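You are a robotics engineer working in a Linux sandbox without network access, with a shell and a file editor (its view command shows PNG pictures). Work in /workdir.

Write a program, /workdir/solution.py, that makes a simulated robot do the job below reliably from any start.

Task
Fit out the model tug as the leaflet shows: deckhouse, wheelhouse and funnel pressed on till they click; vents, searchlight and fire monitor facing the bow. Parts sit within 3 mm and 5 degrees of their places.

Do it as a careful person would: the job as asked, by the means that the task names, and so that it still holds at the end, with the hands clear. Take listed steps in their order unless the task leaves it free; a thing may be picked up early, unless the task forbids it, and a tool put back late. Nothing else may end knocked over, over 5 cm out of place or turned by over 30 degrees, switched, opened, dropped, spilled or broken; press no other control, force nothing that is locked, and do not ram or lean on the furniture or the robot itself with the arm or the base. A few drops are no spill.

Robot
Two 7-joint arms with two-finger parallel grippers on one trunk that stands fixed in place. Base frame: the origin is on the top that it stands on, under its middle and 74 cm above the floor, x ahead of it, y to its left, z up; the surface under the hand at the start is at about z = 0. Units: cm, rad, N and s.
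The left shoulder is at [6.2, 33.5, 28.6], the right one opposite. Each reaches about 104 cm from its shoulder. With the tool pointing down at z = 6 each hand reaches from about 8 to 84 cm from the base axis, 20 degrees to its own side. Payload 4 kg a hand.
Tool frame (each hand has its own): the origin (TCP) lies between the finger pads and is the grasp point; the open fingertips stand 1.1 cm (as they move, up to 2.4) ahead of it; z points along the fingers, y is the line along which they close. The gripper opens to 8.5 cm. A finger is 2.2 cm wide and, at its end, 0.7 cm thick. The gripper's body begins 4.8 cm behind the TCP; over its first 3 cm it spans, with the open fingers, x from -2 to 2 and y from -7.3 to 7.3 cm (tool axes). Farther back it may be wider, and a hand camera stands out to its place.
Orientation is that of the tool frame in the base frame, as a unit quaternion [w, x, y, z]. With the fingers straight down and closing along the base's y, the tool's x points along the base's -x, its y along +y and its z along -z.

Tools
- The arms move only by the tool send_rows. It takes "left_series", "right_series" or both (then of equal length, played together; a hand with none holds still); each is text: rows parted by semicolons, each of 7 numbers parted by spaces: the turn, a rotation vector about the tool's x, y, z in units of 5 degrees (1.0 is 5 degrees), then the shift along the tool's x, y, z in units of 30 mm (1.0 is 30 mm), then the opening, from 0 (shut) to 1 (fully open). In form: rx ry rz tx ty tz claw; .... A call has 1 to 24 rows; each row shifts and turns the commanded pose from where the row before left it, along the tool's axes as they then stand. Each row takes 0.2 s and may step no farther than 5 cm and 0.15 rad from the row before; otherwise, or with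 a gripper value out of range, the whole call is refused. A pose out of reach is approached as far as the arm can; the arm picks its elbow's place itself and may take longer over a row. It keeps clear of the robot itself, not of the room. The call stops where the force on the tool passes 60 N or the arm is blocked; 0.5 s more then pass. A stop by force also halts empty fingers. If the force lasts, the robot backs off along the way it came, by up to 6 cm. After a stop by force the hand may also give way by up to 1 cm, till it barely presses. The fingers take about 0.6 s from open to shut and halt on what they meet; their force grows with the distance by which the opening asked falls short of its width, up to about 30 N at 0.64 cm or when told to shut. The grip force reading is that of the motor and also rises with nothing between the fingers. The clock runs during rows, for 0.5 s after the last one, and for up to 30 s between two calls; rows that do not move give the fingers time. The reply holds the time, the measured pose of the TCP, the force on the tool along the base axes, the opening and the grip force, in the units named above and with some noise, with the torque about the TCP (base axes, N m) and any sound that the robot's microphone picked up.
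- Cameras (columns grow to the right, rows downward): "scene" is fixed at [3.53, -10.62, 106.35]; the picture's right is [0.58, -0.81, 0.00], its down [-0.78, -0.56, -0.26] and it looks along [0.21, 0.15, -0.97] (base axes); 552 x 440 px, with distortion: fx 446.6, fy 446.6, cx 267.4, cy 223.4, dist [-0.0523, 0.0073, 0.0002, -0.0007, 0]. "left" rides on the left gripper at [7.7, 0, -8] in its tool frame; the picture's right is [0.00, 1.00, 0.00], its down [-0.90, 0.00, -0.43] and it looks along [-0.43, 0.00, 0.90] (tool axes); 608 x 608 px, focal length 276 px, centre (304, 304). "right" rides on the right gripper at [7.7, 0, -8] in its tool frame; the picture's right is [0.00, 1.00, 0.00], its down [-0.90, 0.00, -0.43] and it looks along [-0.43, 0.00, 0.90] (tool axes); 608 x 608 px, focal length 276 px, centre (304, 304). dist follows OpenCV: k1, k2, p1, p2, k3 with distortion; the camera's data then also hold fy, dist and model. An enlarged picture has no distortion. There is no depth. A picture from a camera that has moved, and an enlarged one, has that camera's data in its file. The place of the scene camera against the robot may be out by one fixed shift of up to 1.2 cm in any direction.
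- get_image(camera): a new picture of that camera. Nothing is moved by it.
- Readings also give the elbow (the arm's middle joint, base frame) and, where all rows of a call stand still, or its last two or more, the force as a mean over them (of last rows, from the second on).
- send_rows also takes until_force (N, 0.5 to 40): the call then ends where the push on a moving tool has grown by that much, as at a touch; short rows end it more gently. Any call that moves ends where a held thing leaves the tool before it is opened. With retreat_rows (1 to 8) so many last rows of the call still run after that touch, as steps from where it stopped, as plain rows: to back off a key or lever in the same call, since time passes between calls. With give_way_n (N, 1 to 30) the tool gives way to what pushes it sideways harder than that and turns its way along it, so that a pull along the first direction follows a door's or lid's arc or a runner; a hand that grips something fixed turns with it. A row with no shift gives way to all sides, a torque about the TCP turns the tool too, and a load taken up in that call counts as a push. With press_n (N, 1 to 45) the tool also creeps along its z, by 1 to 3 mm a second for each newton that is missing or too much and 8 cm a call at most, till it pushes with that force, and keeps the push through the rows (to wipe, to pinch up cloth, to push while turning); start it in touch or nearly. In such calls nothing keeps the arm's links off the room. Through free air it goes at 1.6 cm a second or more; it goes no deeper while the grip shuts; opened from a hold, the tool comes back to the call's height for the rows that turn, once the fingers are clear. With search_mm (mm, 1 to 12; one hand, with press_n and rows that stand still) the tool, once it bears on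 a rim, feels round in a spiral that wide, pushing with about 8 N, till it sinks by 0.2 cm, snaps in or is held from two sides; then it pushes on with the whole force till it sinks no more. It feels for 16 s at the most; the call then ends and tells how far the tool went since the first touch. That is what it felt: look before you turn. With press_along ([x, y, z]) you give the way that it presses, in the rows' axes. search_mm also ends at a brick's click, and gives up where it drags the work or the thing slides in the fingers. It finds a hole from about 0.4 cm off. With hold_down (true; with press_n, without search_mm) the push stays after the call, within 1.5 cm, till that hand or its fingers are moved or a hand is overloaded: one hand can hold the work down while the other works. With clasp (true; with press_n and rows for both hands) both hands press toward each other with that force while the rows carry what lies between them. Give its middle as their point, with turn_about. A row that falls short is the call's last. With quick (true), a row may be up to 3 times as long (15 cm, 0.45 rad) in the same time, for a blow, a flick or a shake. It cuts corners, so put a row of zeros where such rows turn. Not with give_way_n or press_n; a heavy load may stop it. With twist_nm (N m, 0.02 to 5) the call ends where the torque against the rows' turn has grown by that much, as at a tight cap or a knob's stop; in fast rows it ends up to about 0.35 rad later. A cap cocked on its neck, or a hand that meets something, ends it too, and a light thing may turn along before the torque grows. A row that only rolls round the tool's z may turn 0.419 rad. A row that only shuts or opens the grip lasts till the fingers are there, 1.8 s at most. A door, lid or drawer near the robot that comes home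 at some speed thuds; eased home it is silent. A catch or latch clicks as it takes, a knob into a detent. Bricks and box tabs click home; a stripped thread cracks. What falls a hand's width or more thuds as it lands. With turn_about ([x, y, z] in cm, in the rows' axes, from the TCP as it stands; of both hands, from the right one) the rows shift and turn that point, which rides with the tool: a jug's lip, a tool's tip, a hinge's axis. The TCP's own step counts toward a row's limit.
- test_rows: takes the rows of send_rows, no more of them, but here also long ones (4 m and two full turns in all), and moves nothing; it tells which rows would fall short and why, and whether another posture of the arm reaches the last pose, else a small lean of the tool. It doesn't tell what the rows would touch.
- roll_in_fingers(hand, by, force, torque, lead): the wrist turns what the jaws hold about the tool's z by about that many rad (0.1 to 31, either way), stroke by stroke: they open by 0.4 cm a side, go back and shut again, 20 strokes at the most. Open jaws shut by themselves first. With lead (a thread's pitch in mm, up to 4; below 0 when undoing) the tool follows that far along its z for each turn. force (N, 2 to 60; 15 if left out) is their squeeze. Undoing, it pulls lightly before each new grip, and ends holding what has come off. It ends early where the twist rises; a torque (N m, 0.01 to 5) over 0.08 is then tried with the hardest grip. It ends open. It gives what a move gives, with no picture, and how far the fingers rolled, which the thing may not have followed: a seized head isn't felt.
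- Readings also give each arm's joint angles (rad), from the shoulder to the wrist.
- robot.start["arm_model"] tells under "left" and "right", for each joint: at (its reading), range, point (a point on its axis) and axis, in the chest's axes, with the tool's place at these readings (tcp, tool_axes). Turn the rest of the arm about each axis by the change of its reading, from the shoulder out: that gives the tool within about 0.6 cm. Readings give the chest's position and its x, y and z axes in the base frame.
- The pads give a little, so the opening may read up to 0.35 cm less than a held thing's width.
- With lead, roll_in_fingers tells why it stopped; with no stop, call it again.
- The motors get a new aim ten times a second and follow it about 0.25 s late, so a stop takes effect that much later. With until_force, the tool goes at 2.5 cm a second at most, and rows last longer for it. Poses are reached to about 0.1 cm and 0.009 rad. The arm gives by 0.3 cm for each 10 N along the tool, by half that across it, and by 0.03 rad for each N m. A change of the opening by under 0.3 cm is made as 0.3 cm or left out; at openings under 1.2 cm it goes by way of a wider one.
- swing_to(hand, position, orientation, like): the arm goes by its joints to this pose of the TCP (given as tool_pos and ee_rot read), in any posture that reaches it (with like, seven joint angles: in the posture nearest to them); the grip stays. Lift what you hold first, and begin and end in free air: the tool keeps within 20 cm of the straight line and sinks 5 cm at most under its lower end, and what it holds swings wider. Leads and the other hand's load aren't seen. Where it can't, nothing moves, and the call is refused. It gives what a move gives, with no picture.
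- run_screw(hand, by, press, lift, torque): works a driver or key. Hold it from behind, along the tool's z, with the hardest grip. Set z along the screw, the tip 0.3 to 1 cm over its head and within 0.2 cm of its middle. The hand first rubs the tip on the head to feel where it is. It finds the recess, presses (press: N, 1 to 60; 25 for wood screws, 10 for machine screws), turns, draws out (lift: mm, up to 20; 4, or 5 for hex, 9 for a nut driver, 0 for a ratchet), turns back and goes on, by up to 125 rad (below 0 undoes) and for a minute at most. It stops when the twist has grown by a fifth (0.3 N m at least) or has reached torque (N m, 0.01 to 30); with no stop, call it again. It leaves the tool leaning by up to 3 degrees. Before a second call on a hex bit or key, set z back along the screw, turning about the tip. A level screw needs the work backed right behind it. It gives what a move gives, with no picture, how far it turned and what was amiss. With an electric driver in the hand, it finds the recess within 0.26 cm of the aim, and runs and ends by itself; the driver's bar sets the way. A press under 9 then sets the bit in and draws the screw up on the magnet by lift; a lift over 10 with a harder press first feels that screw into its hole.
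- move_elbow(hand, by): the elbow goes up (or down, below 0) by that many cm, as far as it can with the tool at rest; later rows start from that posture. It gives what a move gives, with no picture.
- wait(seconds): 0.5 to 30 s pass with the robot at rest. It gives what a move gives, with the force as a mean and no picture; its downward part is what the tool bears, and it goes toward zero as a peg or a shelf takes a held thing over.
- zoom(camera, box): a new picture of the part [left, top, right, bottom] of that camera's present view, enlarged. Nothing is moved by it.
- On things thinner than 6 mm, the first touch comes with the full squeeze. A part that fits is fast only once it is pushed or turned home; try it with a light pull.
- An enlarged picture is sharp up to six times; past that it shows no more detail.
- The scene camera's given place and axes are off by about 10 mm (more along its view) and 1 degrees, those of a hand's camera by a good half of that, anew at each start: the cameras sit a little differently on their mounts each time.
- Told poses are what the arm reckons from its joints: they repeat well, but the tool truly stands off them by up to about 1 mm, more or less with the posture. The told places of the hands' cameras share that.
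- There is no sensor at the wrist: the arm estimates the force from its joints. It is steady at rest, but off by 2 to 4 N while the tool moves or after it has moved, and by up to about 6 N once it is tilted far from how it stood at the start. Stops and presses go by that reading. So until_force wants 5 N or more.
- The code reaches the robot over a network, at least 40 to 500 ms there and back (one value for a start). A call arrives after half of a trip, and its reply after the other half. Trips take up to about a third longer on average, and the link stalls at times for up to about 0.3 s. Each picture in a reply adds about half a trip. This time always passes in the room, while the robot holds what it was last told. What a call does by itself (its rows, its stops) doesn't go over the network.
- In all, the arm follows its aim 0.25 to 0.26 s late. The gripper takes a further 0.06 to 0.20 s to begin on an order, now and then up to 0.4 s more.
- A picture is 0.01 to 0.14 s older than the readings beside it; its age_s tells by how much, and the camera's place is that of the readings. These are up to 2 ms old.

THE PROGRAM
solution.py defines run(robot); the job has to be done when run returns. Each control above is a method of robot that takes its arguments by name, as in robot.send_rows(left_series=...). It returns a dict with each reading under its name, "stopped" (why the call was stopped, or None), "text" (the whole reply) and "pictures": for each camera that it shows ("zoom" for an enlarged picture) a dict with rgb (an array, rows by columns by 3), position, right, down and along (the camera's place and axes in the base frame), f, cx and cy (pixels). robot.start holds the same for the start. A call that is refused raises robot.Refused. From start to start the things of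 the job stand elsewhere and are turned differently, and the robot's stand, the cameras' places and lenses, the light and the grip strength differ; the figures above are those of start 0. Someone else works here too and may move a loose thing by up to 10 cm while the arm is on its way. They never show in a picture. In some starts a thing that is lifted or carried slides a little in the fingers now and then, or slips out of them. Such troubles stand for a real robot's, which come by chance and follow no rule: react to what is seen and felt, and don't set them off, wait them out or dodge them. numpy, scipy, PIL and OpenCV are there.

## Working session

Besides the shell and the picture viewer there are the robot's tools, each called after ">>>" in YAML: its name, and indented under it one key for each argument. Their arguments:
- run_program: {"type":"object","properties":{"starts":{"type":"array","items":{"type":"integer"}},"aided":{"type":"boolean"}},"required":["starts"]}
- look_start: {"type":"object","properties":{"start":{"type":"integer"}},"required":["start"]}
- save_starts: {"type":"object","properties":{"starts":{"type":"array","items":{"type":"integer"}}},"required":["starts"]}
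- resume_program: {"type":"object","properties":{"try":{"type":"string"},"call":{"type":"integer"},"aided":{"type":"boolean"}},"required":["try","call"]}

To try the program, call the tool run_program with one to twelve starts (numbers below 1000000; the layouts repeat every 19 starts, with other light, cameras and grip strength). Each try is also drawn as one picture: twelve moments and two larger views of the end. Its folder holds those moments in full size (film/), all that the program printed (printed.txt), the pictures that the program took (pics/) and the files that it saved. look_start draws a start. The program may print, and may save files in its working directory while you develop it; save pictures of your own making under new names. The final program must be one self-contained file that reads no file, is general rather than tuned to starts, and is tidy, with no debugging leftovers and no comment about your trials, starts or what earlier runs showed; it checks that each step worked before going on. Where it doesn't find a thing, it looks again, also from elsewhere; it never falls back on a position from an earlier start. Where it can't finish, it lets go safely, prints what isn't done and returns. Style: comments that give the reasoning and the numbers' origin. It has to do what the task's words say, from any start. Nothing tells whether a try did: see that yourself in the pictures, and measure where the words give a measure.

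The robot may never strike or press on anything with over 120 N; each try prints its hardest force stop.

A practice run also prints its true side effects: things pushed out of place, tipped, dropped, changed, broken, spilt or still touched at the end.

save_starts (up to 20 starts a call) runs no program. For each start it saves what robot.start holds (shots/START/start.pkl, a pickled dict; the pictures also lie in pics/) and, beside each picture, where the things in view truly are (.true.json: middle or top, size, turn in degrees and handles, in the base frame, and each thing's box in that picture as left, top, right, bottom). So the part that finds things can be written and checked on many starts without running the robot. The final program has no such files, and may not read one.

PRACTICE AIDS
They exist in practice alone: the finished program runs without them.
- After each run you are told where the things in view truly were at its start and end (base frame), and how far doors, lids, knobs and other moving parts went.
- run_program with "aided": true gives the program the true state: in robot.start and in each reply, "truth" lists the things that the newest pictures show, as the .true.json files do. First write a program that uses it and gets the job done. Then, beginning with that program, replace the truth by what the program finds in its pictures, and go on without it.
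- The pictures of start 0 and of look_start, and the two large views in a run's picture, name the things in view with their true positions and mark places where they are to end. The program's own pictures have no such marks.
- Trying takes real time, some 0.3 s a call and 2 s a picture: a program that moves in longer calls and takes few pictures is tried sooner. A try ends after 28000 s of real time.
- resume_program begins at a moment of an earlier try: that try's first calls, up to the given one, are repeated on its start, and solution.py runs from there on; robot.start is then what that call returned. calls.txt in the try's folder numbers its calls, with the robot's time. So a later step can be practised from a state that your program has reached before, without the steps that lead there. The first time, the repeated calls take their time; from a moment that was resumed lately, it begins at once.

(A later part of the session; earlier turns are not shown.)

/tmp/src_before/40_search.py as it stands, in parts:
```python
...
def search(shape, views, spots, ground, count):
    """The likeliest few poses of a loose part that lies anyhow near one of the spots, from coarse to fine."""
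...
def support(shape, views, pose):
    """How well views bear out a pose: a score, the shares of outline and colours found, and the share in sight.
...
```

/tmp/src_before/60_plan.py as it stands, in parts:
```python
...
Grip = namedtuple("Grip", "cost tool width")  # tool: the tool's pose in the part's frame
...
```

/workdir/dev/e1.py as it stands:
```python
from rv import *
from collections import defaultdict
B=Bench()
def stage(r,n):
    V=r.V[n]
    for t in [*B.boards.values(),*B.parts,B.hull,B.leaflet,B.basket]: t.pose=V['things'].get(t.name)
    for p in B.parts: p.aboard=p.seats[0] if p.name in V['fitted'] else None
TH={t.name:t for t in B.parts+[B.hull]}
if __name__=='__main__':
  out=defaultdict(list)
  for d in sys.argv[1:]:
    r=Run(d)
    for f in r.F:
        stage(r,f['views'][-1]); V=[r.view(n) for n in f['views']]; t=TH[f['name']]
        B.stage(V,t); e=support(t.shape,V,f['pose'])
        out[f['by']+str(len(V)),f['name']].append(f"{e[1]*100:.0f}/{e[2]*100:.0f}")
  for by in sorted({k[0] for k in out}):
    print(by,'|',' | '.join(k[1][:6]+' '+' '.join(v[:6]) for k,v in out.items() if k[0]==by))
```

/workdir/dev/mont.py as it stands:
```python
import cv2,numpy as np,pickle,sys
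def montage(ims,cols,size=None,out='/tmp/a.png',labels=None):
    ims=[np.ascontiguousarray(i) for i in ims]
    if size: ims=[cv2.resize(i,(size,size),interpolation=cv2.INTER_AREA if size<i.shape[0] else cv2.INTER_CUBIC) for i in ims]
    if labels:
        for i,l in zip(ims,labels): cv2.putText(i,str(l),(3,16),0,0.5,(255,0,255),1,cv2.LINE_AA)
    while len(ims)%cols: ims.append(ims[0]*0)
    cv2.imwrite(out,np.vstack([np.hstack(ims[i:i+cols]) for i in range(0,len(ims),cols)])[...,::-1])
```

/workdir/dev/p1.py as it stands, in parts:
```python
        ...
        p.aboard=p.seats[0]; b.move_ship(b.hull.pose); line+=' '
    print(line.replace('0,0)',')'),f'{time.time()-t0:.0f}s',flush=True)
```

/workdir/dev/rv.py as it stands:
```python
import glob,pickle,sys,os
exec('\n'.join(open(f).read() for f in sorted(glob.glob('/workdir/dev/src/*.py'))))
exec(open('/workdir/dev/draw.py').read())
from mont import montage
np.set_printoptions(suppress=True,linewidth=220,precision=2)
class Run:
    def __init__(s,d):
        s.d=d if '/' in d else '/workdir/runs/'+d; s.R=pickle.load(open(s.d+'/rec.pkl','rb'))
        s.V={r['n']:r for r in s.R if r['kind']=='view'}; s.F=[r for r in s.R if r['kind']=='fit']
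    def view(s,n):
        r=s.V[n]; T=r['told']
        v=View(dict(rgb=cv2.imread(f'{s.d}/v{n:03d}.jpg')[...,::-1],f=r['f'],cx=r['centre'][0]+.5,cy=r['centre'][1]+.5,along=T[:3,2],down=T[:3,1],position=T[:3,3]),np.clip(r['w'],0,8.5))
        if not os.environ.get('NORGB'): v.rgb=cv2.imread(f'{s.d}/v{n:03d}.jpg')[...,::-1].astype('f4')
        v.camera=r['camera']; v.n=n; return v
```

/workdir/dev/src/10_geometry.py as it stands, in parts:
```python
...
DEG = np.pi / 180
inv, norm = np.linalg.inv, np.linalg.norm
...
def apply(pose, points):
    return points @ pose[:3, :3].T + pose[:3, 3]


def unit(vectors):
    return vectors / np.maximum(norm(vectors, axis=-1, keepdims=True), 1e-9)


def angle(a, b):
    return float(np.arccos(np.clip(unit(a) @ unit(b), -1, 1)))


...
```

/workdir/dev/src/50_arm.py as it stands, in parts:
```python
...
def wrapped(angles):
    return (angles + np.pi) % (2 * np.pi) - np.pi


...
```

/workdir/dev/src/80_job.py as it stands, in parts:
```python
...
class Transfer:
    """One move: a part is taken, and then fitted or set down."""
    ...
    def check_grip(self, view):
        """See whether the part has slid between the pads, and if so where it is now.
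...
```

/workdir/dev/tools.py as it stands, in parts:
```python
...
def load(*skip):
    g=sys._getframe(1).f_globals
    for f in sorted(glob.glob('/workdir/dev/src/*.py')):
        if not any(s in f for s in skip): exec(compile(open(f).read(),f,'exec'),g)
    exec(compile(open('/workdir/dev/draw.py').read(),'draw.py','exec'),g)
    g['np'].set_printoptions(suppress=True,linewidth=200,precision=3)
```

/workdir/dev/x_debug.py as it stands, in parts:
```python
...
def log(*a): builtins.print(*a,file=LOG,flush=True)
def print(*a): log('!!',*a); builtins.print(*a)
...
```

```bash
cd /workdir/dev; for r in 017_start212 017_start215 017_start216 016_start225; do echo == $r; ./lg $r 200 | grep -B7 -A2 "search_mm" | grep -v "trim\|others" | cut -c1-190; done | head -120
```

```text
== 017_start212
 grip v25 57 59 [0 0 0.] [0 0 0.] w=4.81 t0 y-170 TRUE d=[0 0 -0.4] t5 y-170
 ship True 75 75 [0.1 0.06] -0.0
 grip v26 59 62 [0.02 0 0] [0 0 0.] w=4.81 t1 y-170 TRUE d=[0.1 0 -0.4] t4 y-170
 ship True 74 74 [-0.07 0.] -0.0
 go thread #186 t=274 until_force=6 p=[31.13 4.18 9.65] F=[-2. -2. -2.] w=4.81 row 5 touch
 go press_down #187 t=275 press_n=10 p=[31.12 4.18 9.61] F=[-4. 0 9.] w=4.81 
 go press_down #188 t=282 press_n=10 search_mm=3 p=[31.09 4.08 9.68] F=[1. -1. -1.] w=4.81 the left tool went since the first touch: [-0.04, -0.09, 0.06] row 2 : it sank and bears again, or 
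 thread False [-0.09 -0.12 0.59]
!! The deckhouse has slid in the fingers.
--
 grip v133 89 94 [0 -0.02 0] [0 0 0.] w=4.39 t0 y-170 TRUE d=[0.1 0.1 0.1] t0 y-169
 ship True 60 87 0 0 0 0 0 0 100 [0.01 -0.02] -0.0
 grip v134 91 92 [-0.01 0 0.] [0 0 0.] w=4.39 t0 y-170 TRUE d=[0.1 0 0.1] t1 y-170
 ship True 54 98 0 0 0 0 0 0 99 [-0.03 -0.01] -0.0
 go thread #795 t=970 until_force=6 p=[27.05 3.34 14.12] F=[1. -1. 2.] w=4.39 row 7 touch
 go press_down #796 t=972 press_n=10 p=[27.05 3.35 14.11] F=[0 -2. 9.] w=4.39 
 go press_down #797 t=976 press_n=10 search_mm=3 p=[26.84 3.27 13.52] F=[2. 0 2.] w=4.39 the right tool went since the first touch: [-0.23, -0.09, -0.59] row 2 : it sank and bears again, or 
 thread True [-0.24 -0.09 -0.06]
 go grip #798 t=977 p=[26.84 3.27 13.52] F=[1. -1. 2.] w=5.04 
== 017_start215
 grip v114 92 92 [0 0 0] [0 0 0.] w=3.8 t0 y27 TRUE d=[-0.1 0.1 0.] t0 y27
 ship True 62 84 74 0 0 0 0 0 44 [0.05 0.02] 0.0
 grip v115 96 96 [0 0 0.] [0 0 0.] w=3.8 t0 y27 TRUE d=[0 0 0.] t0 y27
 ship True 62 91 73 0 0 0 0 0 0 [0.01 -0.03] 0.0
 go thread #724 t=893 until_force=6 p=[28.79 3.31 12.65] F=[1. 2. 1.] w=3.8 row 6 touch
 go press_down #725 t=894 press_n=10 p=[28.8 3.33 12.65] F=[-1. 0 11.] w=3.8 
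 go press_down #726 t=898 press_n=10 search_mm=3 p=[28.8 3.05 11.98] F=[1. 0 1.] w=3.8 the right tool went since the first touch: [-0.01, -0.27, -0.64] row 2 : it sank and bears again, or is
 thread True [0 -0.24 0.12]
 go press_down #727 t=901 press_n=30 p=[28.8 3.14 11.84] F=[-4. -6. 30.] w=3.8 heard: snap
--
 grip v123 92 93 [0.03 0.02 -0.01] [0 0 0] w=4.4 t16 y162 TRUE d=[0 -0.1 0] t16 y162
 grip v124 84 87 [0 -0.01 0] [0 0 0] w=4.4 t0 y27 TRUE d=[-0.1 0 0.1] t1 y27
 ship True 36 76 56 0 0 0 0 0 75 [0.04 -0.03] 0.0
 grip v125 84 86 [0 0 0] [0 0 0.] w=4.4 t1 y27 TRUE d=[-0.1 0.1 0.1] t1 y27
 ship True 50 66 62 0 0 0 0 0 82 [0 -0.01] 0.0
 go thread #790 t=973 until_force=6 p=[28.91 3.15 14.11] F=[0 -1. 1.] w=4.4 row 8 touch
 go press_down #791 t=974 press_n=10 p=[28.92 3.17 14.11] F=[0 -2. 8.] w=4.4 
 go press_down #792 t=979 press_n=10 search_mm=3 p=[28.98 3.02 13.5] F=[1. 0 0.] w=4.4 the right tool went since the first touch: [0.05, -0.15, -0.59] row 2 : it sank and bears again, or is 
 thread True [0.1 -0.06 -0.07]
 go grip #793 t=980 p=[28.98 3.02 13.49] F=[0 0 -1.] w=5.0 
== 017_start216
 grip v110 33 26 26 47 46 84 80 84 84 [0.03 0.01 0.53] [0 -1.6 0.] w=4.41 t1 y-172 TRUE d=[0 0 0.] t0 y-173
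 ship True 64 85 0 0 0 0 0 0 0 [0.01 0.02] -0.0
 grip v111 85 81 [0 0 0] [0 0 0.] w=4.41 t0 y-172 TRUE d=[0 0 0.] t1 y-173
 ship True 64 89 0 0 0 0 0 0 97 [0 0.01] -0.0
 go thread #671 t=947 until_force=6 p=[23.69 3.99 14.57] F=[1. -2. 1.] w=4.41 row 7 touch
 go press_down #672 t=948 press_n=10 p=[23.69 4.03 14.56] F=[0 -3. 10.] w=4.41 
 go press_down #673 t=953 press_n=10 search_mm=3 p=[23.48 3.96 13.99] F=[2. -2. 2.] w=4.41 the right tool went since the first touch: [-0.21, -0.07, -0.55] row 2 : it sank and bears again, o
 thread True [-0.18 -0.04 0.07]
 go grip #674 t=955 p=[23.48 3.97 13.99] F=[1. -1. 0.] w=5.07 
--
!! The mast has slid in the fingers.
 grip v168 37 46 46 32 36 38 27 34 33 [-0.09 -0.01 0.56] [0 0.2 -0.1] w=0.44 t0 y8 TRUE d=[0 0 -0.9] t10 y-171
 ship True 47 49 38 68 64 0 55 63 63 [0.1 0.03] -0.0
 grip v169 46 48 [0 0 0] [0 0 0] w=0.44 t0 y7 TRUE d=[0 -0.1 -0.8] t10 y-171
 ship True 57 50 51 67 0 0 66 69 56 [0.03 -0.03] -0.0
 go thread #1020 t=1432 until_force=6 p=[26.41 5.04 18.35] F=[0 -1. 1.] w=0.44 row 5 touch
 go press_down #1021 t=1434 press_n=10 p=[26.52 5.06 18.35] F=[-1. -2. 10.] w=0.44 
 go press_down #1022 t=1451 press_n=10 search_mm=3 p=[26.62 5.27 18.35] F=[-2. -3. 7.] w=0.4 the right tool went since the first touch: [0.1, 0.2, 0.01]
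 thread False [0.2 0.27 0.86]
 grip v170 51 50 [-0.09 0.01 0.02] [0 0 0] w=0.4 t0 y8 TRUE d=[-0.1 0 -0.9] t12 y-176
 ship True 46 49 39 68 55 0 60 66 61 [-0.01 0.03] -0.0
 grip v171 45 48 [0.02 0 0] [0 0 0] w=0.4 t0 y8 TRUE d=[0 0 -0.8] t11 y-176
 ship True 54 64 57 67 0 0 67 70 56 [-0.01 0.01] -0.0
 go thread #1031 t=1467 until_force=6 p=[26.35 5.08 18.37] F=[-1. -2. 0.] w=0.4 row 5 touch
 go press_down #1032 t=1469 press_n=10 p=[26.38 5.16 18.37] F=[-2. -3. 10.] w=0.4 
 go press_down #1033 t=1486 press_n=10 search_mm=3 p=[26.23 5.33 18.32] F=[0 -4. 8.] w=0.4 the right tool went since the first touch: [-0.17, 0.17, -0.02]
 thread False [-0.13 0.24 0.83]
!! The mast has slid in the fingers.
== 016_start225
 grip v20 82 80 [0.1 -0.01 0.] [0 0 0] w=4.84 t0 y54 TRUE d=[0 0.1 -0.1] t2 y54
 ship True hull69 [0.01 0.06] 0.01
 grip v21 83 85 [0 0 0] [0 0 0] w=4.84 t0 y54 TRUE d=[0.1 0 0] t2 y54
 ship True hull60 [-0.01 0.02] -0.0
 go thread #144 t=375 until_force=6 p=[25.97 0.3 9.75] F=[1. 2. 1.] w=4.84 row 5 touch
 go press_down #145 t=377 press_n=10 p=[25.95 0.29 9.73] F=[-2. 3. 8.] w=4.84 
 go press_down #146 t=380 press_n=10 search_mm=3 p=[25.99 0.27 9.19] F=[2. 2. 0.] w=4.8 the left tool went since the first touch: [0.04, -0.01, -0.5] row 2 : it sank and bears again, or is h
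 thread True [-0.04 -0.09 0.2]
 go press_down #147 t=383 press_n=30 p=[25.95 0.26 9.03] F=[-1. 8. 29.] w=4.8 heard: snap
--
 grip v40 49 73 73 74 28 72 74 68 28 [0.12 -0.01 0.2] [0 -2.4 0.] w=3.6 t2 y54 TRUE d=[-0.1 -0.1 0] t3 y-126
 ship True hull73 deck23 wind16 [-0.06 0.07] -0.38
 grip v41 82 79 [0.04 0.01 -0.01] [0 0 0] w=3.6 t0 y54 TRUE d=[-0.1 0 0] t1 y-126
 ship True hull59 [-0.01 -0.05] -0.07
 go thread #252 t=558 until_force=6 p=[20.94 -6.5 9.94] F=[3. 4. 2.] w=3.6 row 6 touch
 go press_down #253 t=560 press_n=10 p=[20.94 -6.52 9.93] F=[2. 5. 10.] w=3.6 
 go press_down #254 t=563 press_n=10 search_mm=3 p=[21.04 -6.3 9.29] F=[3. 2. 1.] w=3.6 the left tool went since the first touch: [0.1, 0.22, -0.64] row 2 : it sank and bears again, or is he
 thread True [0.03 0.12 0.01]
 go grip #255 t=565 p=[21.04 -6.3 9.29] F=[3. 2. 0] w=4.2 
--
 grip v109 91 90 [0 0 0] [0 0 0] w=3.8 t0 y54 TRUE d=[-0.1 0 0.] t0 y54
 ship True hull66 deck73 wind71 funn50 [-0.02 0.01] 0.27
 grip v110 92 91 [0 0 0] [0 0 0] w=3.8 t0 y54 TRUE d=[-0.1 0 0] t0 y54
 ship True deck76 [0.02 0.01] -0.03
 go thread #605 t=1135 until_force=6 p=[28.23 3.46 12.53] F=[0 1. 1.] w=3.8 row 7 touch
 go press_down #606 t=1137 press_n=10 p=[28.24 3.43 12.5] F=[-1. -1. 10.] w=3.8 
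 go press_down #607 t=1140 press_n=10 search_mm=3 p=[28.23 3.44 11.94] F=[1. 2. 2.] w=3.8 the right tool went since the first touch: [0.0, -0.05, -0.54] row 2 : it sank and bears again, or i
 thread True [0 -0.06 0.1]
 go press_down #608 t=1143 press_n=30 p=[28.24 3.39 11.8] F=[-4. -6. 31.] w=3.8 heard: snap
```

```bash
cd /workdir/dev; cat > th.py <<'E'
import re,sys,glob,pickle,numpy as np
from collections import defaultdict
np.set_printoptions(suppress=True,precision=2,linewidth=200)
D=defaultdict(list)
for f in sorted(sum([glob.glob(f'/workdir/runs/{p}*/log.txt') for p in sys.argv[1:]],[])):
    try: R=pickle.load(open(f.replace('log.txt','rec.pkl'),'rb'))
    except: continue
    V={r['n']:r for r in R if r['kind']=='view'}
    for l in open(f):
        if m:=re.match(r'PLAN +(.*?) (left|right) ',l): name=m[1]; slid=0
        if 'has slid' in l: slid=1
        if m:=re.match(r'  grip v(\d+)',l): v=V[int(m[1])]
        if (m:=re.match(r'  thread True \[(.*)\]',l)) and not slid:
            d=np.array(m[1].split(),float); H=v['things']['hull']; P=v['pose']
            y=P[:3,1]; x=np.cross(y,[0,0,-1])
            D[name].append([*(d@H[:3,:3]),d@x,d@y,x@H[:3,0]])
for n,L in D.items():
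    L=np.array(L); print(f'{n:15}',len(L),'mean',L.mean(0)[:5],'sd',L.std(0)[:5])
print(np.array(D['roof'])); print(np.array(D['wheelhouse']))
E
python3 th.py 014 016 017
```

```text
deckhouse       8 mean [ 0.04 -0.01  0.18 -0.01  0.01] sd [0.03 0.02 0.01 0.05 0.02]
windlass        14 mean [ 0.   -0.03 -0.   -0.05  0.01] sd [0.02 0.06 0.03 0.03 0.02]
winch           14 mean [ 0.02 -0.01 -0.01 -0.    0.  ] sd [0.03 0.04 0.02 0.04 0.04]
lifeboat        14 mean [-0.01  0.    0.02 -0.02  0.03] sd [0.09 0.03 0.05 0.08 0.05]
flagstaff       15 mean [-0.01  0.01 -0.02 -0.01 -0.  ] sd [0.04 0.03 0.02 0.04 0.03]
port vent       12 mean [-0.01  0.    0.01  0.   -0.01] sd [0.03 0.05 0.02 0.05 0.02]
starboard vent  12 mean [-0.02  0.01 -0.01 -0.   -0.  ] sd [0.02 0.02 0.02 0.02 0.03]
funnel          12 mean [-0.02  0.02  0.13 -0.08 -0.03] sd [0.13 0.05 0.03 0.1  0.05]
wheelhouse      11 mean [-0.04 -0.02  0.11 -0.04 -0.03] sd [0.04 0.07 0.03 0.07 0.03]
roof            9 mean [ 0.1   0.   -0.03 -0.11 -0.  ] sd [0.07 0.06 0.04 0.06 0.04]
fire monitor    12 mean [ 0.03  0.01 -0.03  0.   -0.02] sd [0.05 0.03 0.02 0.06 0.02]
searchlight     13 mean [ 0.   -0.01 -0.03 -0.02 -0.03] sd [0.04 0.07 0.05 0.06 0.02]
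mast            13 mean [ 0.01  0.03 -0.01  0.03  0.01] sd [0.04 0.04 0.02 0.05 0.04]
[[ 0.04 -0.02  0.01 -0.04 -0.02 -1.  ]
 [ 0.08 -0.01  0.01 -0.08 -0.01 -1.  ]
 [ 0.18 -0.02 -0.01 -0.18 -0.02 -1.  ]
 [ 0.1  -0.03 -0.01 -0.1  -0.03 -1.  ]
 [ 0.07  0.02  0.   -0.07  0.02 -1.  ]
 [ 0.06  0.01  0.   -0.06  0.01 -1.  ]
 [ 0.25  0.05 -0.06 -0.25  0.05 -1.  ]
 [ 0.07  0.12 -0.12 -0.12 -0.07  0.  ]
 [ 0.06 -0.1  -0.07 -0.1   0.06  0.  ]]
[[-0.05 -0.    0.12 -0.   -0.05 -0.  ]
 [-0.02  0.01  0.14  0.02  0.01 -1.  ]
 [-0.01 -0.05  0.11  0.01 -0.05 -1.  ]
 [ 0.01  0.08  0.09 -0.08 -0.01 -0.01]
 [-0.05 -0.04  0.1  -0.04 -0.05 -0.  ]
 [-0.    0.03  0.13 -0.   -0.03  1.  ]
 [-0.   -0.01  0.14  0.   -0.01 -1.  ]
 [-0.04  0.03  0.09 -0.04 -0.03  1.  ]
 [-0.11 -0.21  0.12 -0.21 -0.11 -0.  ]
 [-0.   -0.02  0.1   0.   -0.02 -1.  ]
 [-0.13  0.01  0.04 -0.13 -0.01  1.  ]]
```

```bash
cd /workdir/dev; ./lg 017_start216 170 | grep -A32 "PLAN mast" | grep -v "trim\|others\|ship" | cut -c1-150; cat g1.py; grep -n "def mast" -A12 src/20_models.py
```

```text
PLAN mast right 2s at 2081s #998 final=True w=0.72 y=[1. 0 0.] tip=[0 0 5.] lean 0->0 spare 1.5 take=[33.83 -21.7 8.29] leave=[26.56 4.35 16.01]
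 take mast v[166] 9:81/91/100 c=[33.8 -21.7 5.91] t0 y-91 TRUE d=[0 0 0] t0 y89
 go grip #1008 t=1407 p=[33.79 -21.65 8.3] F=[0 -1. 0] w=0.51 
!! The mast has slid in the fingers.
 grip v167 43 43 43 37 34 32 35 26 46 [0.11 0.01 0.98] [1.3 10.3 14.7] w=0.44 t10 y-105 TRUE d=[0 0 -1.] t0 y88
!! The mast has slid in the fingers.
 grip v168 37 46 46 32 36 38 27 34 33 [-0.09 -0.01 0.56] [0 0.2 -0.1] w=0.44 t0 y8 TRUE d=[0 0 -0.9] t10 y-171
 grip v169 46 48 [0 0 0] [0 0 0] w=0.44 t0 y7 TRUE d=[0 -0.1 -0.8] t10 y-171
 go thread #1020 t=1432 until_force=6 p=[26.41 5.04 18.35] F=[0 -1. 1.] w=0.44 row 5 touch
 go press_down #1021 t=1434 press_n=10 p=[26.52 5.06 18.35] F=[-1. -2. 10.] w=0.44 
 go press_down #1022 t=1451 press_n=10 search_mm=3 p=[26.62 5.27 18.35] F=[-2. -3. 7.] w=0.4 the right tool went since the first touch: [0.1, 0.2, 0.0
 thread False [0.2 0.27 0.86]
 grip v170 51 50 [-0.09 0.01 0.02] [0 0 0] w=0.4 t0 y8 TRUE d=[-0.1 0 -0.9] t12 y-176
 grip v171 45 48 [0.02 0 0] [0 0 0] w=0.4 t0 y8 TRUE d=[0 0 -0.8] t11 y-176
 go thread #1031 t=1467 until_force=6 p=[26.35 5.08 18.37] F=[-1. -2. 0.] w=0.4 row 5 touch
 go press_down #1032 t=1469 press_n=10 p=[26.38 5.16 18.37] F=[-2. -3. 10.] w=0.4 
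 go press_down #1033 t=1486 press_n=10 search_mm=3 p=[26.23 5.33 18.32] F=[0 -4. 8.] w=0.4 the right tool went since the first touch: [-0.17, 0.17, -0
 thread False [-0.13 0.24 0.83]
!! The mast has slid in the fingers.
 grip v172 45 43 43 37 45 40 30 32 42 [-0.19 0.02 1.23] [0.4 -11.8 5.1] w=0.4 t12 y3 TRUE d=[-0.1 0.3 0.3] t13 y-178
 grip v173 71 71 [0.04 0.01 0.] [0 0 0.] w=0.4 t0 y8 TRUE d=[-0.1 0.2 0.4] t1 y-174
 go thread #1044 t=1506 until_force=6 p=[26.62 4.43 19.21] F=[0 -2. 0.] w=0.4 row 9 touch
 go press_down #1045 t=1508 press_n=10 p=[26.63 4.4 18.43] F=[1. -4. 8.] w=0.4 
 thread True [0.03 -0.02 -0.37]
 go grip #1046 t=1510 p=[26.61 4.39 18.43] F=[0 -1. 1.] w=1.27 
--
PLAN mast left 2s at 2392s #1074 final=True w=0.72 y=[-1. 0 0.] tip=[0 0 5.] lean 0->0 spare 1.5 take=[26.68 4.37 15.99] leave=[26.66 4.37 16.01]
 take mast v[180] 9:85/83/100 c=[26.68 4.37 13.61] t0 y4 TRUE d=[0 0 0] t0 y-176
 go grip #1084 t=1567 p=[26.65 4.4 16.] F=[0 2. 0] w=0.51 
 go grip #1086 t=1570 p=[26.65 4.4 16.] F=[1. -1. 0] w=1.27 
 inspect mast v[181, 182] 11:79/88/94 c=[26.69 4.37 13.68] t0 y8 TRUE d=[-0.1 0 -0.1] t0 y-172
 SEATED mast [0.02 -0.01 0.05] [-0.1 -0.1 0.4]
 inspect flagstaff v[183, 184] 7:90/88/100 c=[42.48 6.37 9.01] t0 y-172 TRUE d=[-0.1 0 -0.1] t0 y-173
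 SEATED flagstaff [0.01 -0.02 0.03] [-0.1 -0.2 0.]
 inspect port vent v[185, 186] 6:88/96/100 c=[32.58 3.71 10.3] t0 y-172 TRUE d=[-0.1 0 -0.1] t0 y-172
 SEATED port vent [0 0 0.08] [0.1 -0.1 0.3]
 inspect starboard vent v[187, 188] 5:85/91/100 c=[32.23 6.43 10.25] t0 y-172 TRUE d=[0 0.1 -0.1] t0 y-172
 SEATED starboard vent [0.01 -0.04 0.03] [0.1 -0.1 0.3]
 inspect fire monitor v[189, 190] 5:89/88/100 c=[22.86 2.66 13.29] t0 y-172 TRUE d=[0 0 0.] t0 y-172
 SEATED fire monitor [0 -0.01 0.01] [0 0 0.7]
 inspect searchlight v[191, 192] 5:82/83/92 c=[23.08 5.13 13.29] t1 y-172 TRUE d=[-0.1 0 -0.1] t0 y-172
 SEATED searchlight [-0.01 0.01 0.04] [-0.1 0.8 0.3]
!! The tug is fitted out.
FINAL deckhouse [0.1 -0.06 0.02] 0 0
FINAL windlass [0.07 -0.04 -0.01] 0 0
FINAL winch [0.02 -0.14 -0.01] 1 0
FINAL lifeboat [0 -0.12 0.08] 0 0
FINAL flagstaff [0.06 -0.13 -0.04] 0 0
FINAL port vent [0.08 -0.06 0.] 1 0
FINAL starboard vent [0.03 -0.07 0.] 1 0
FINAL funnel [0.09 -0.02 0.03] 0 0
FINAL wheelhouse [0.02 -0.03 -0.01] 0 0
FINAL roof [0.13 -0.04 0] 1 0
from e1 import *
import rv,time,re
rv.print=lambda *a:None
TN={'hull':'tug hull','deckhouse':'white deckhouse','wheelhouse':'brown wheel','port vent':'vent','starboard vent':'vent'}
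for d in sys.argv[1:]:
    r=Run(d); j=None; out=''
    for f in r.F:
        if f['by']=='take': j=None
        if f['by']!='check_grip' or not re.search(os.environ.get('P',''),f['name']): continue
        n=f['views'][0]; stage(r,n); v=r.view(n); p=TH[f['name']]; V=r.V[n]
        if j is None:
            j=Transfer.__new__(Transfer); j.bench=B; j.part=p; j.grip=Grip(0,inv(p.pose)@V['pose'],V['w']+.05); g0=j.grip; out+=f"\n{p.name[:6]} "
        try: j.check_grip(v)
        except Setback: out+=f' v{n} LOST |'; continue
        t=min([t for k,L in V['truth'].items() if TN.get(p.name,p.name) in k for t in L],key=lambda t:norm(p.centre-t['centre']))
        tool=v.hand[1]; A=np.array([unit(np.cross(tool[:3,1],Z)),tool[:3,1],-Z]); c0=apply(tool@inv(g0.tool),p.shape.centre)
        k=len(p.seats); dy=lambda P:wrapped(k*(t['yaw']*DEG-np.arctan2(P[1,0],P[0,0])))/k/DEG*(k<3)
        F=lambda x:','.join(f'{y:.0f}' for y in x).replace('-0','0')
        out+=f" v{n} {support(p.shape,[v],p.pose).outline*100:.0f} T{F((A@(t['centre']-c0))[::2]*100)},{dy(tool@inv(g0.tool)):.0f} E{F((A@(t['centre']-p.centre))[::2]*100)},{dy(p.pose):.0f},t{t['tilt']-angle(p.pose[:3,2],Z)/DEG:.0f} |".replace('-0','0')
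    print(d,out)
113:def mast():
114-    side = [("white", turned([(0.18, 7.3), (0.17, 7.7)], (0, 1.9, 0), sides=12)),
115-            ("black", rod((0, 1.79, 7.34), (0, 0.09, 9.14), 0.03, 10))]
116-    return [("yellow", turned([(0.64, 0), (0.64, 2), (0.31, 2.38)])),
117-            ("yellow", turned([(0.32, 2.2), (0.26, 6), (0.2, 9.58), (0.1, 10.02)], sides=16)),
118-            ("white", turned([(0.36, 5.61), (0.33, 6.18)], sides=16)),
119-            ("yellow", rod((0, -2.11, 7.22), (0, 2.11, 7.21), 0.12, 12))] + both_sides(side)
120-
121-
122-def hull():
123-    # The rail's outer top edge on the port side, from stern to bow.
124-    rail = np.array([(-15.02, 0.1, 6.88), (-14.97, 0.9, 6.87), (-14.72, 1.65, 6.93), (-14.3, 2.34, 6.88), (-13.6, 2.91, 6.84),
125-                     (-12.6, 3.4, 6.83), (-11.2, 3.82, 6.82), (-9.6, 4.07, 6.81), (-7.8, 4.19, 6.79), (-4, 4.21, 6.78),
```

```bash
cd /workdir/dev; cat src/30_view.py; cat t3.py
```

```text
# ---------------------------------------------------------------- pictures

# Lightness and two colour differences. The latter weigh more, since shadows hardly change them.
OPPONENT = np.array([[0.33, 0.34, 0.33], [0.8, -0.8, 0], [0.35, 0.35, -0.7]], np.float32)
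STEPS = 64  # to a grey level: pictures are kept as short integers, to save memory
SHARPEST = 0.9  # the least blur, in pixels
FAINT = 0.045  # a step of this share of the lightness counts as half an edge; the cameras' grain is about 0.01


class View:
    """A picture of a hand camera, with what is known to stand in it."""

    def __init__(self, picture, opening):
        rgb = np.asarray(picture["rgb"], np.float32)
        self.size = np.array(rgb.shape[1::-1])
        self.lightness = np.percentile(rgb[::8, ::8].mean(2), 75)
        self._smooth = {SHARPEST: cv2.GaussianBlur(cv2.transform(rgb, OPPONENT * STEPS).astype(np.int16), (0, 0), SHARPEST)}
        self.f = picture["f"]
        # The told centre counts from the picture's corner, an array from its first pixel's middle.
        self.centre = np.array([picture["cx"], picture["cy"]]) - 0.5
        along = unit(np.array(picture["along"], float))
        right = unit(np.cross(picture["down"], along))
        self.told = frame(right, np.cross(along, right), along, picture["position"])
        self.camera = self.told
        self.hand = (gripper(round(opening, 1), whole=False), self.told @ inv(MOUNT))
        self.stage([])

    def stage(self, things):
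        """Name the things, each a shape and its pose, that may hide others."""
        self.screens = [self.hand] + things
        self._covered = None

    def covered(self):
        """A mask of the pixels that the staged things account for."""
        if self._covered is None:
            self._covered = np.zeros(self.size[::-1], np.uint8)
            for shape, pose in self.screens:
                for solid in shape.solids:
                    seen = apply(inv(self.camera) @ pose, solid)
                    if seen[:, 2].max() > 1:
                        cv2.fillConvexPoly(self._covered, cv2.convexHull(self.pixels(seen).astype(np.int32)), 1)
            self._covered[[0, -1]] = self._covered[:, [0, -1]] = 1
            self._covered = cv2.dilate(self._covered, np.ones((7, 7), np.uint8))
        return self._covered

    def pixels(self, points):
        """Columns and rows of points that are given in the camera's frame."""
        return self.centre + self.f * points[..., :2] / np.maximum(points[..., 2:], 0.5)

    def project(self, points):
        return self.pixels(apply(inv(self.camera), points))

    def shows(self, points, apart_from=None):
        """Which points of the base frame are in the picture and behind none of its screens."""
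        pixels = self.project(points)
        shown = ((pixels > 3) & (pixels < self.size - 4)).all(1)
        for shape, pose in self.screens:
            if shape is not apart_from and shown.any():
                back = inv(pose)
                shown[shown] = ~shape.hides(apply(back, points[shown]), apply(back, self.camera[:3, 3]), -0.06)
        return shown

    def sample(self, pixels, blur=SHARPEST):
        """The opponent channels at rows of pixels."""
        if blur not in self._smooth:
            self._smooth[blur] = cv2.GaussianBlur(self._smooth[SHARPEST], (0, 0), np.sqrt(blur ** 2 - SHARPEST ** 2))
        return sample(self._smooth[blur], pixels) / np.float32(STEPS)

    def slopes(self, pixels, first, second, blur):
        """The slopes along two directions, as the heights of steps that would cause them, and the lightness."""
        a, b, c, d = (self.sample(pixels + i * first + j * second, blur) for i, j in grid((0.9, -0.9), (0.9, -0.9)))
        scale = step_width(blur) / 3.6
        return scale * norm(a + b - c - d, axis=2), scale * norm(a - b + c - d, axis=2), (a + b + c + d)[..., 0] / 4

    @cached_property
    def edges(self):
        """The picture's edge pixels, their directions and their strengths from 0 to 1."""
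        smooth = self._smooth[SHARPEST]
        by_column, by_row = (cv2.Sobel(smooth, -1, *way, scale=step_width(SHARPEST) / STEPS) for way in ((1, 0), (0, 1)))
        rows, columns = np.nonzero(cv2.Canny(by_column, by_row, 30, 50, L2gradient=True))
        doubled = (((by_column[rows, columns] + 1j * by_row[rows, columns]) / 8) ** 2).sum(1)
        contrast = np.abs(doubled) / (FAINT * (smooth[rows, columns, 0] / STEPS + 20)) ** 2
        along = np.angle(-doubled) / 2
        return np.column_stack([columns, rows]), np.column_stack([np.cos(along), np.sin(along)]), contrast / (1 + contrast)

    def has_colour(self, pixels, colours):
        """How well, from 0 to 1, rows of pixels agree with colours."""
        light, redness, yellowness = np.moveaxis(self.sample(pixels) / np.float32(self.lightness), -1, 0)
        redness, yellowness, light = redness / 0.8 / (light + 0.1), yellowness / 0.7 / (light + 0.1), light + 0.01
        red, yellow, tolerance, darkest, lightest = np.moveaxis(np.array(list(COLOURS.values()), np.float32)[colours], -1, 0)
        off = ((redness - red) ** 2 + (yellowness - yellow) ** 2) / tolerance ** 2
        return 1 / (1 + off ** 3 + (darkest / light) ** 6 + (light / lightest) ** 6)


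def step_width(blur):
    """A step's height over its steepest slope, after a blur and the camera's own of about one pixel."""
    return float(np.hypot(blur, 1) * np.sqrt(2 * np.pi))


def sample(image, pixels):
    return cv2.remap(image, pixels.astype(np.float32), None, cv2.INTER_LINEAR, borderMode=cv2.BORDER_REPLICATE)


class EdgeMatch:
    """The edges that a picture has across a shape's outline, within a reach (cm) of it."""

    def __init__(self, shape, view, in_camera, reach, count=300):
        points, tangents, length = shape.outline(inv(in_camera)[:3, 3], count)
        shown = view.shows(apply(view.camera @ in_camera, points), shape)
        self.view, self.points = view, points[shown]
        self.share = shown.sum() / max(len(shown), 1)
        self.length = length * self.share
        if not self.length:
            return
        seen = apply(in_camera, self.points)
        self.origins = view.pixels(seen)
        along = unit(view.pixels(seen + 0.01 * tangents[shown] @ in_camera[:3, :3].T) - self.origins)
        self.normals = along[:, ::-1] * [1, -1]
        self.scale = view.f / max(np.median(seen[:, 2]), 1)  # pixels in a cm
        self.reach = max(reach * self.scale, 4)
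        blur = min((SHARPEST, 2, 3.5), key=lambda b: abs(b - self.reach / 12))
        steps = np.linspace(-self.reach, self.reach, 2 * int(np.clip(1.5 * self.reach / blur, 8, 30)) + 1)
        lines = self.origins[:, None] + steps[:, None] * self.normals[:, None]
        across, lengthwise, light = view.slopes(lines, self.normals[:, None], along[:, None], blur)
        before, here, after = across[:, :-2], across[:, 1:-1], across[:, 2:]
        # An edge counts where it runs the outline's way.
        contrast = (np.maximum(across ** 2 - 5 * lengthwise ** 2, 0) / (FAINT * (light + 20)) ** 2)[:, 1:-1]
        strength = contrast / (1 + contrast) * ((here > before) & (here >= after))
        strength *= np.sqrt(here / (across.max(1, keepdims=True) + 1e-6))
        places = steps[1:-1] + (steps[1] - steps[0]) * (after - before) / np.maximum(2 * (2 * here - before - after), 1e-6)
        best = np.argsort(-strength, axis=1)[:, :3]
        self.strengths = np.take_along_axis(strength, best, 1)
        self.places = np.take_along_axis(places, best, 1) * (self.strengths > 0)

    def offsets(self, in_camera):
        """How far, in pixels, the outline's points have gone along their normals in another pose."""
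        return ((self.view.pixels(apply(in_camera, self.points)) - self.origins) * self.normals).sum(1)

    def pull(self, offsets, width):
        """For each point: the way to the edges within about a width (pixels), and how much is there."""
        gaps = self.places - offsets[:, None]
        weights = self.strengths * np.exp(-0.5 * (gaps / width) ** 2)
        return (weights * gaps).sum(1) / (weights.sum(1) + 1e-9), weights.sum(1)


def fit(pairs, place, spread, reaches, count=300):
    """Find the numbers x that lay shapes' outlines on the pictures' edges.

    pairs lists (shape, view); place(x) gives each shape's pose in its view's camera; spread
    tells how far each number is expected to be from 0. The search narrows through reaches (cm).
    """
    spread = np.asarray(spread, float)
    x = np.zeros(len(spread))
    for reach in reaches:
        poses = place(x)
        tried = [place(x + 1e-4 * step) for step in np.eye(len(x))]
        matches = []
        for i, (shape, view) in enumerate(pairs):
            match = EdgeMatch(shape, view, poses[i], reach, count)
            if match.length:
                matches.append((match, np.column_stack([match.offsets(t[i]) for t in tried]) / 1e-4))
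        change = np.zeros(len(x))
        for narrowing in (0.6, 0.5, 0.4, 0.3, 0.25, 0.2):
            normal, right = np.diag(spread ** -2), -(x + change) / spread ** 2
            for match, slopes in matches:
                gaps, found = match.pull(slopes @ change, narrowing * match.reach)
                # Neighbouring points err together: a whole outline counts as 100 measurements.
                weights = found / (found + 0.3) * 100 / count / (narrowing * match.reach) ** 2
                normal = normal + slopes.T @ (slopes * weights[:, None])
                right = right + slopes.T @ (weights * gaps)
            change += np.linalg.solve(normal, right)
        x = x + change
    return x


from e1 import *
ims=[];lab=[]
for a in sys.argv[1:]:
    d,ns=a.split(':'); r=Run(d)
    for n in map(int,ns.split(',')):
        f=[f for f in r.F if n in f['views'] and f['name']!='hull'][0]; t=TH[f['name']]; stage(r,n); v=r.view(n); B.stage([v],t)
        ims.append(overlay(v,[(t.shape,f['pose'])],size=380,n=int(os.environ.get("N",250)),pad=float(os.environ.get("PAD",1.3)))); lab.append(f'{n} {t.name}')
montage(ims,min(4,len(ims)),labels=lab)
```

```bash
cd /workdir/dev; OMP_NUM_THREADS=1 python3 t3.py 017_start216:167,168,169,173; sed -n 1,60p src/40_search.py
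```

```text
# ---------------------------------------------------------------- finding things
# Views are redrawn as a camera at the same place would see them looking straight down. In such a
# chart a thing that slides over the table keeps its look, so one template serves for many places.

EDGE_WAYS = 8
Evidence = namedtuple("Evidence", "score outline colours shown")


def from_above(rays, tangents):
    """For rays from the camera: how far they run per cm down, and which way their tangents lie in a chart."""
    runs = rays[..., :2] / np.maximum(-rays[..., 2:], 0.2 * norm(rays, axis=-1, keepdims=True))
    along = tangents[..., :2] + runs * tangents[..., 2:]
    return runs, np.arctan2(along[..., 1], along[..., 0]) / np.pi * EDGE_WAYS


def chart(view, corner, size, step, colours):
    """Layers, from 0 to 1, for edges of each direction and for some colours; and which cells are not covered.

    The cell (i, j) is where rays run by (corner + (i, j)) * step per cm down.
    """
    axes = view.camera[:3, :3]
    pixels, along, strengths = view.edges
    runs, ways = from_above((pixels - view.centre) / view.f @ axes.T[:2] + axes.T[2], along @ axes.T[:2])
    cells = np.round(runs / step).astype(int) - corner
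    inside = ((cells >= 0) & (cells < size)).all(1) & (view.covered()[pixels[:, 1], pixels[:, 0]] == 0)
    cells, ways, strengths = cells[inside], ways[inside], strengths[inside]
    layers = np.zeros((EDGE_WAYS + len(colours), *size), np.float32)
    for way in np.round(ways) + [[-1], [0], [1]]:
        np.maximum.at(layers, (way.astype(int) % EDGE_WAYS, *cells.T), strengths * np.clip(1.5 - abs(way - ways), 0, 1))

    rays = np.pad((grid(range(3 * size[0]), range(3 * size[1])) / 3 - 1 / 3 + corner) * step, ((0, 0), (0, 1)), constant_values=-1)
    pixels = view.pixels(10 * rays @ axes).reshape(3 * size[0], 3 * size[1], 2)
    for layer, agreement in zip(layers[EDGE_WAYS:], view.has_colour(pixels, colours[:, None, None])):
        layer[:] = cv2.dilate(agreement, None)[1::3, 1::3]
    return layers, sample(view.covered(), pixels[1::3, 1::3]) == 0


def slide(shape, views, poses, cell, span):
    """Each pose slid over the table, by up to span cells, to where it suits the views best; and its score."""
    turns, centres = poses[:, :3, :3].astype(np.float32), poses[:, :3, :3] @ shape.centre + poses[:, :3, 3]
    colours = np.unique(shape.skin_colours[shape.skin_colours >= 0])
    scores = 0
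    for view in views:
        eye = view.camera[:3, 3]
        templates = shape.templates[(((eye - centres)[:, None] @ turns)[:, 0] @ VIEWPOINTS.T).argmax(1)]
        rays = templates[..., :3] @ turns.swapaxes(1, 2) + (poses[:, None, :3, 3] - eye).astype(np.float32)
        runs, ways = from_above(rays, templates[..., 3:6] @ turns.swapaxes(1, 2))
        layer = np.where(templates[..., 6] < 0, np.round(ways).astype(int) % EDGE_WAYS,
                         EDGE_WAYS + np.searchsorted(colours, templates[..., 6]))
        step = cell / np.average(-rays[..., 2], weights=templates[..., 7])
        cells = np.round(runs / step).astype(int).reshape(-1, 2).T
        corner = cells.min(1)
        layers, free = chart(view, corner - span, cells.max(1) - corner + 2 * span + 1, step, colours)
        layers = np.array([np.maximum(one, 0.55 * cv2.dilate(one, None)) for one in layers])
        # What is found all around is no evidence: edges in a clutter, or white on a grey table.
        layers[:EDGE_WAYS] -= 0.25 + 0.4 * layers[:EDGE_WAYS].mean(0)
        layers[EDGE_WAYS:] -= np.maximum(layers[EDGE_WAYS:].mean((1, 2), keepdims=True), 0.6)
        windows = sliding_window_view(layers * free, (2 * span + 1,) * 2, axis=(1, 2))
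        used, columns = np.unique(np.ravel_multi_index((layer.ravel(), *(cells - corner[:, None])), windows.shape[:3]),
                                  return_inverse=True)
```

View /tmp/a.png

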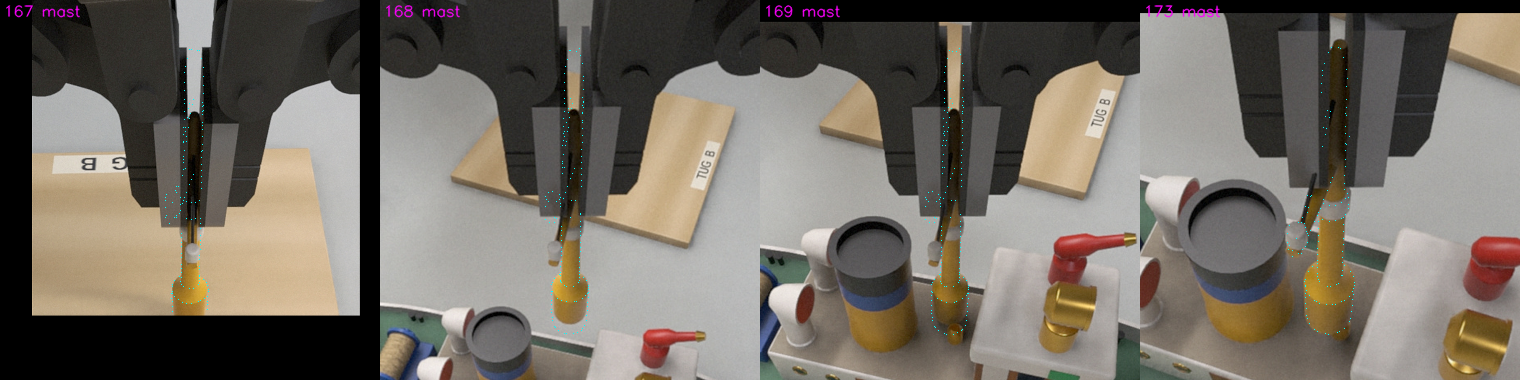

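```bash
cd /workdir/dev; cat > g2.py <<'E'
from e1 import *
import rv,time,re
SL=[]
rv.print=lambda *a:SL.append(1)
TN={'hull':'tug hull','deckhouse':'white deckhouse','wheelhouse':'brown wheel','port vent':'vent','starboard vent':'vent'}
os.environ['NORGB']='1'
for d in sys.argv[1:]:
    r=Run(d); j=None; out=''; N=0; t0=time.time()
    for f in r.F:
        if f['by']=='take': j=None
        if f['by']!='check_grip' or not re.search(os.environ.get('P',''),f['name']): continue
        n=f['views'][0]; stage(r,n); v=r.view(n); p=TH[f['name']]; V=r.V[n]; N+=1; SL.clear()
        if j is None:
            j=Transfer.__new__(Transfer); j.bench=B; j.part=p; j.grip=Grip(0,inv(p.pose)@V['pose'],V['w']+.05); g0=j.grip
        try: j.check_grip(v)
        except Setback: out+=f'\n  {p.name} v{n} LOST'; continue
        t=min([t for k,L in V['truth'].items() if TN.get(p.name,p.name) in k for t in L],key=lambda t:norm(p.centre-t['centre']))
        tool=v.hand[1]; A=np.array([unit(np.cross(tool[:3,1],Z)),tool[:3,1],-Z]); c0=apply(tool@inv(g0.tool),p.shape.centre)
        k=len(p.seats); dy=lambda P:wrapped(k*(t['yaw']*DEG-np.arctan2(P[1,0],P[0,0])))/k/DEG*(k<3)
        F=lambda x:','.join(f'{y:.0f}' for y in x).replace('-0','0')
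        E=(A@(t['centre']-p.centre))[::2]; dt=t['tilt']-angle(p.pose[:3,2],Z)/DEG
        if abs(E[0])>.2 or abs(E[1])>.25 or abs(dt)>4 or (abs(dy(p.pose))>4 and t['tilt']<30):
            out+=f"\n  {p.name} v{n} {'S'*len(SL)} {support(p.shape,[v],p.pose).outline*100:.0f} T{F((A@(t['centre']-c0))[::2]*100)},{dy(tool@inv(g0.tool)):.0f} E{F(E*100)},{dy(p.pose):.0f},t{dt:.0f}/{t['tilt']}".replace('-0','0')
    print(d,N,f'{time.time()-t0:.0f}s',out,flush=True)
E
export OMP_NUM_THREADS=1
(python3 g2.py 016_start{210,221,223,225,226} 017_start211 > /tmp/g_a.txt &  python3 g2.py 017_start{212,213,214,215,216,219} > /tmp/g_b.txt; wait); cat /tmp/g_a.txt /tmp/g_b.txt
```

```text
016_start210 44 9s 
  funnel v98 S 84 T23,135,0 E-2,-5,0,t8/125
  searchlight v151  80 T-19,-2,-1 E-26,-2,-1,t1/1
016_start221 46 6s 
  flagstaff v87  63 T5,3,-4 E2,3,-4,t1/1
  searchlight v157  74 T-11,2,0 E-22,2,0,t1/1
016_start223 43 7s 
  flagstaff v60  77 T-17,-4,1 E-24,-4,1,t1/1
  flagstaff v61  75 T-15,-4,1 E-21,-4,1,t0/0
  port vent v74  89 T4,-11,8 E1,-11,8,t-4/80
  port vent v75  88 T1,-10,7 E-3,-10,7,t-4/80
016_start225 41 9s 
016_start226 39 5s 
  windlass v30  75 T-18,1,0 E-22,3,0,t3/3
  windlass v31  79 T-18,-3,0 E-22,-1,0,t3/3
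  fire monitor v119  82 T-16,1,0 E-22,1,0,t0/0
017_start211 46 8s 
  port vent v76 S 96 T-14,-3,0 E-5,-7,2,t5/89
  port vent v77  91 T-2,-12,-2 E3,-3,0,t6/6
  funnel v111  78 T-16,-3,0 E-23,-3,0,t0/0
  mast v169  64 T1,8,-5 E3,8,-5,t0/0
017_start212 47 7s 
  deckhouse v24  53 T-2,46,0 E2,46,0,t-4/1
  deckhouse v25  57 T-8,37,0 E-4,38,0,t5/5
  deckhouse v26  58 T-12,42,0 E-7,42,0,t3/4
  port vent v79  85 T-9,-2,-1 E-21,-2,-1,t3/93
  port vent v86  83 T4,5,4 E4,8,4,t2/2
017_start213 31 5s 
  starboard vent v96 S 69 T35,-6,91 E42,24,169,t-1/87
  starboard vent v97  64 T29,-14,85 E39,14,117,t-1/81
  funnel v120  87 T21,14,0 E21,14,0,t0/90
  funnel v121  89 T22,11,0 E22,11,0,t0/90
017_start214 52 10s 
  starboard vent v110  67 T-9,11,0 E-8,2,0,t5/5
  starboard vent v111  59 T-6,6,0 E-4,-2,0,t5/5
  roof v163  77 T-20,-13,0 E-25,-15,0,t1/1
  roof v164  78 T-19,-13,0 E-24,-15,0,t1/1
017_start215 39 4s 
017_start216 47 13s 
  mast v167 S 57 T-10,196,-1 E17,74,-2,t-4/0
  mast v168 S 65 T31,237,-14 E23,38,0,t0/10
  mast v169  59 T34,234,-13 E27,36,0,t0/10
  mast v170  61 T33,242,-18 E14,44,-5,t1/12
  mast v171  55 T35,235,-18 E21,36,-5,t1/11
  mast v172 S 72 T44,241,-20 E17,28,-1,t0/13
017_start219 43 8s 
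  winch v39 S 65 T-30,0,0 E-30,7,0,t0/0
  flagstaff v67  90 T-20,11,-1 E-24,11,-1,t0/0
  port vent v85 S 78 T-23,3,1 E-27,-5,7,t-3/4
  funnel v119  76 T-16,-3,0 E-20,-3,0,t0/0
  fire monitor v148  49 T11,-3,-19 E7,-3,-19,t1/1
  fire monitor v149  45 T3,-4,-19 E0,-4,-19,t0/1
```

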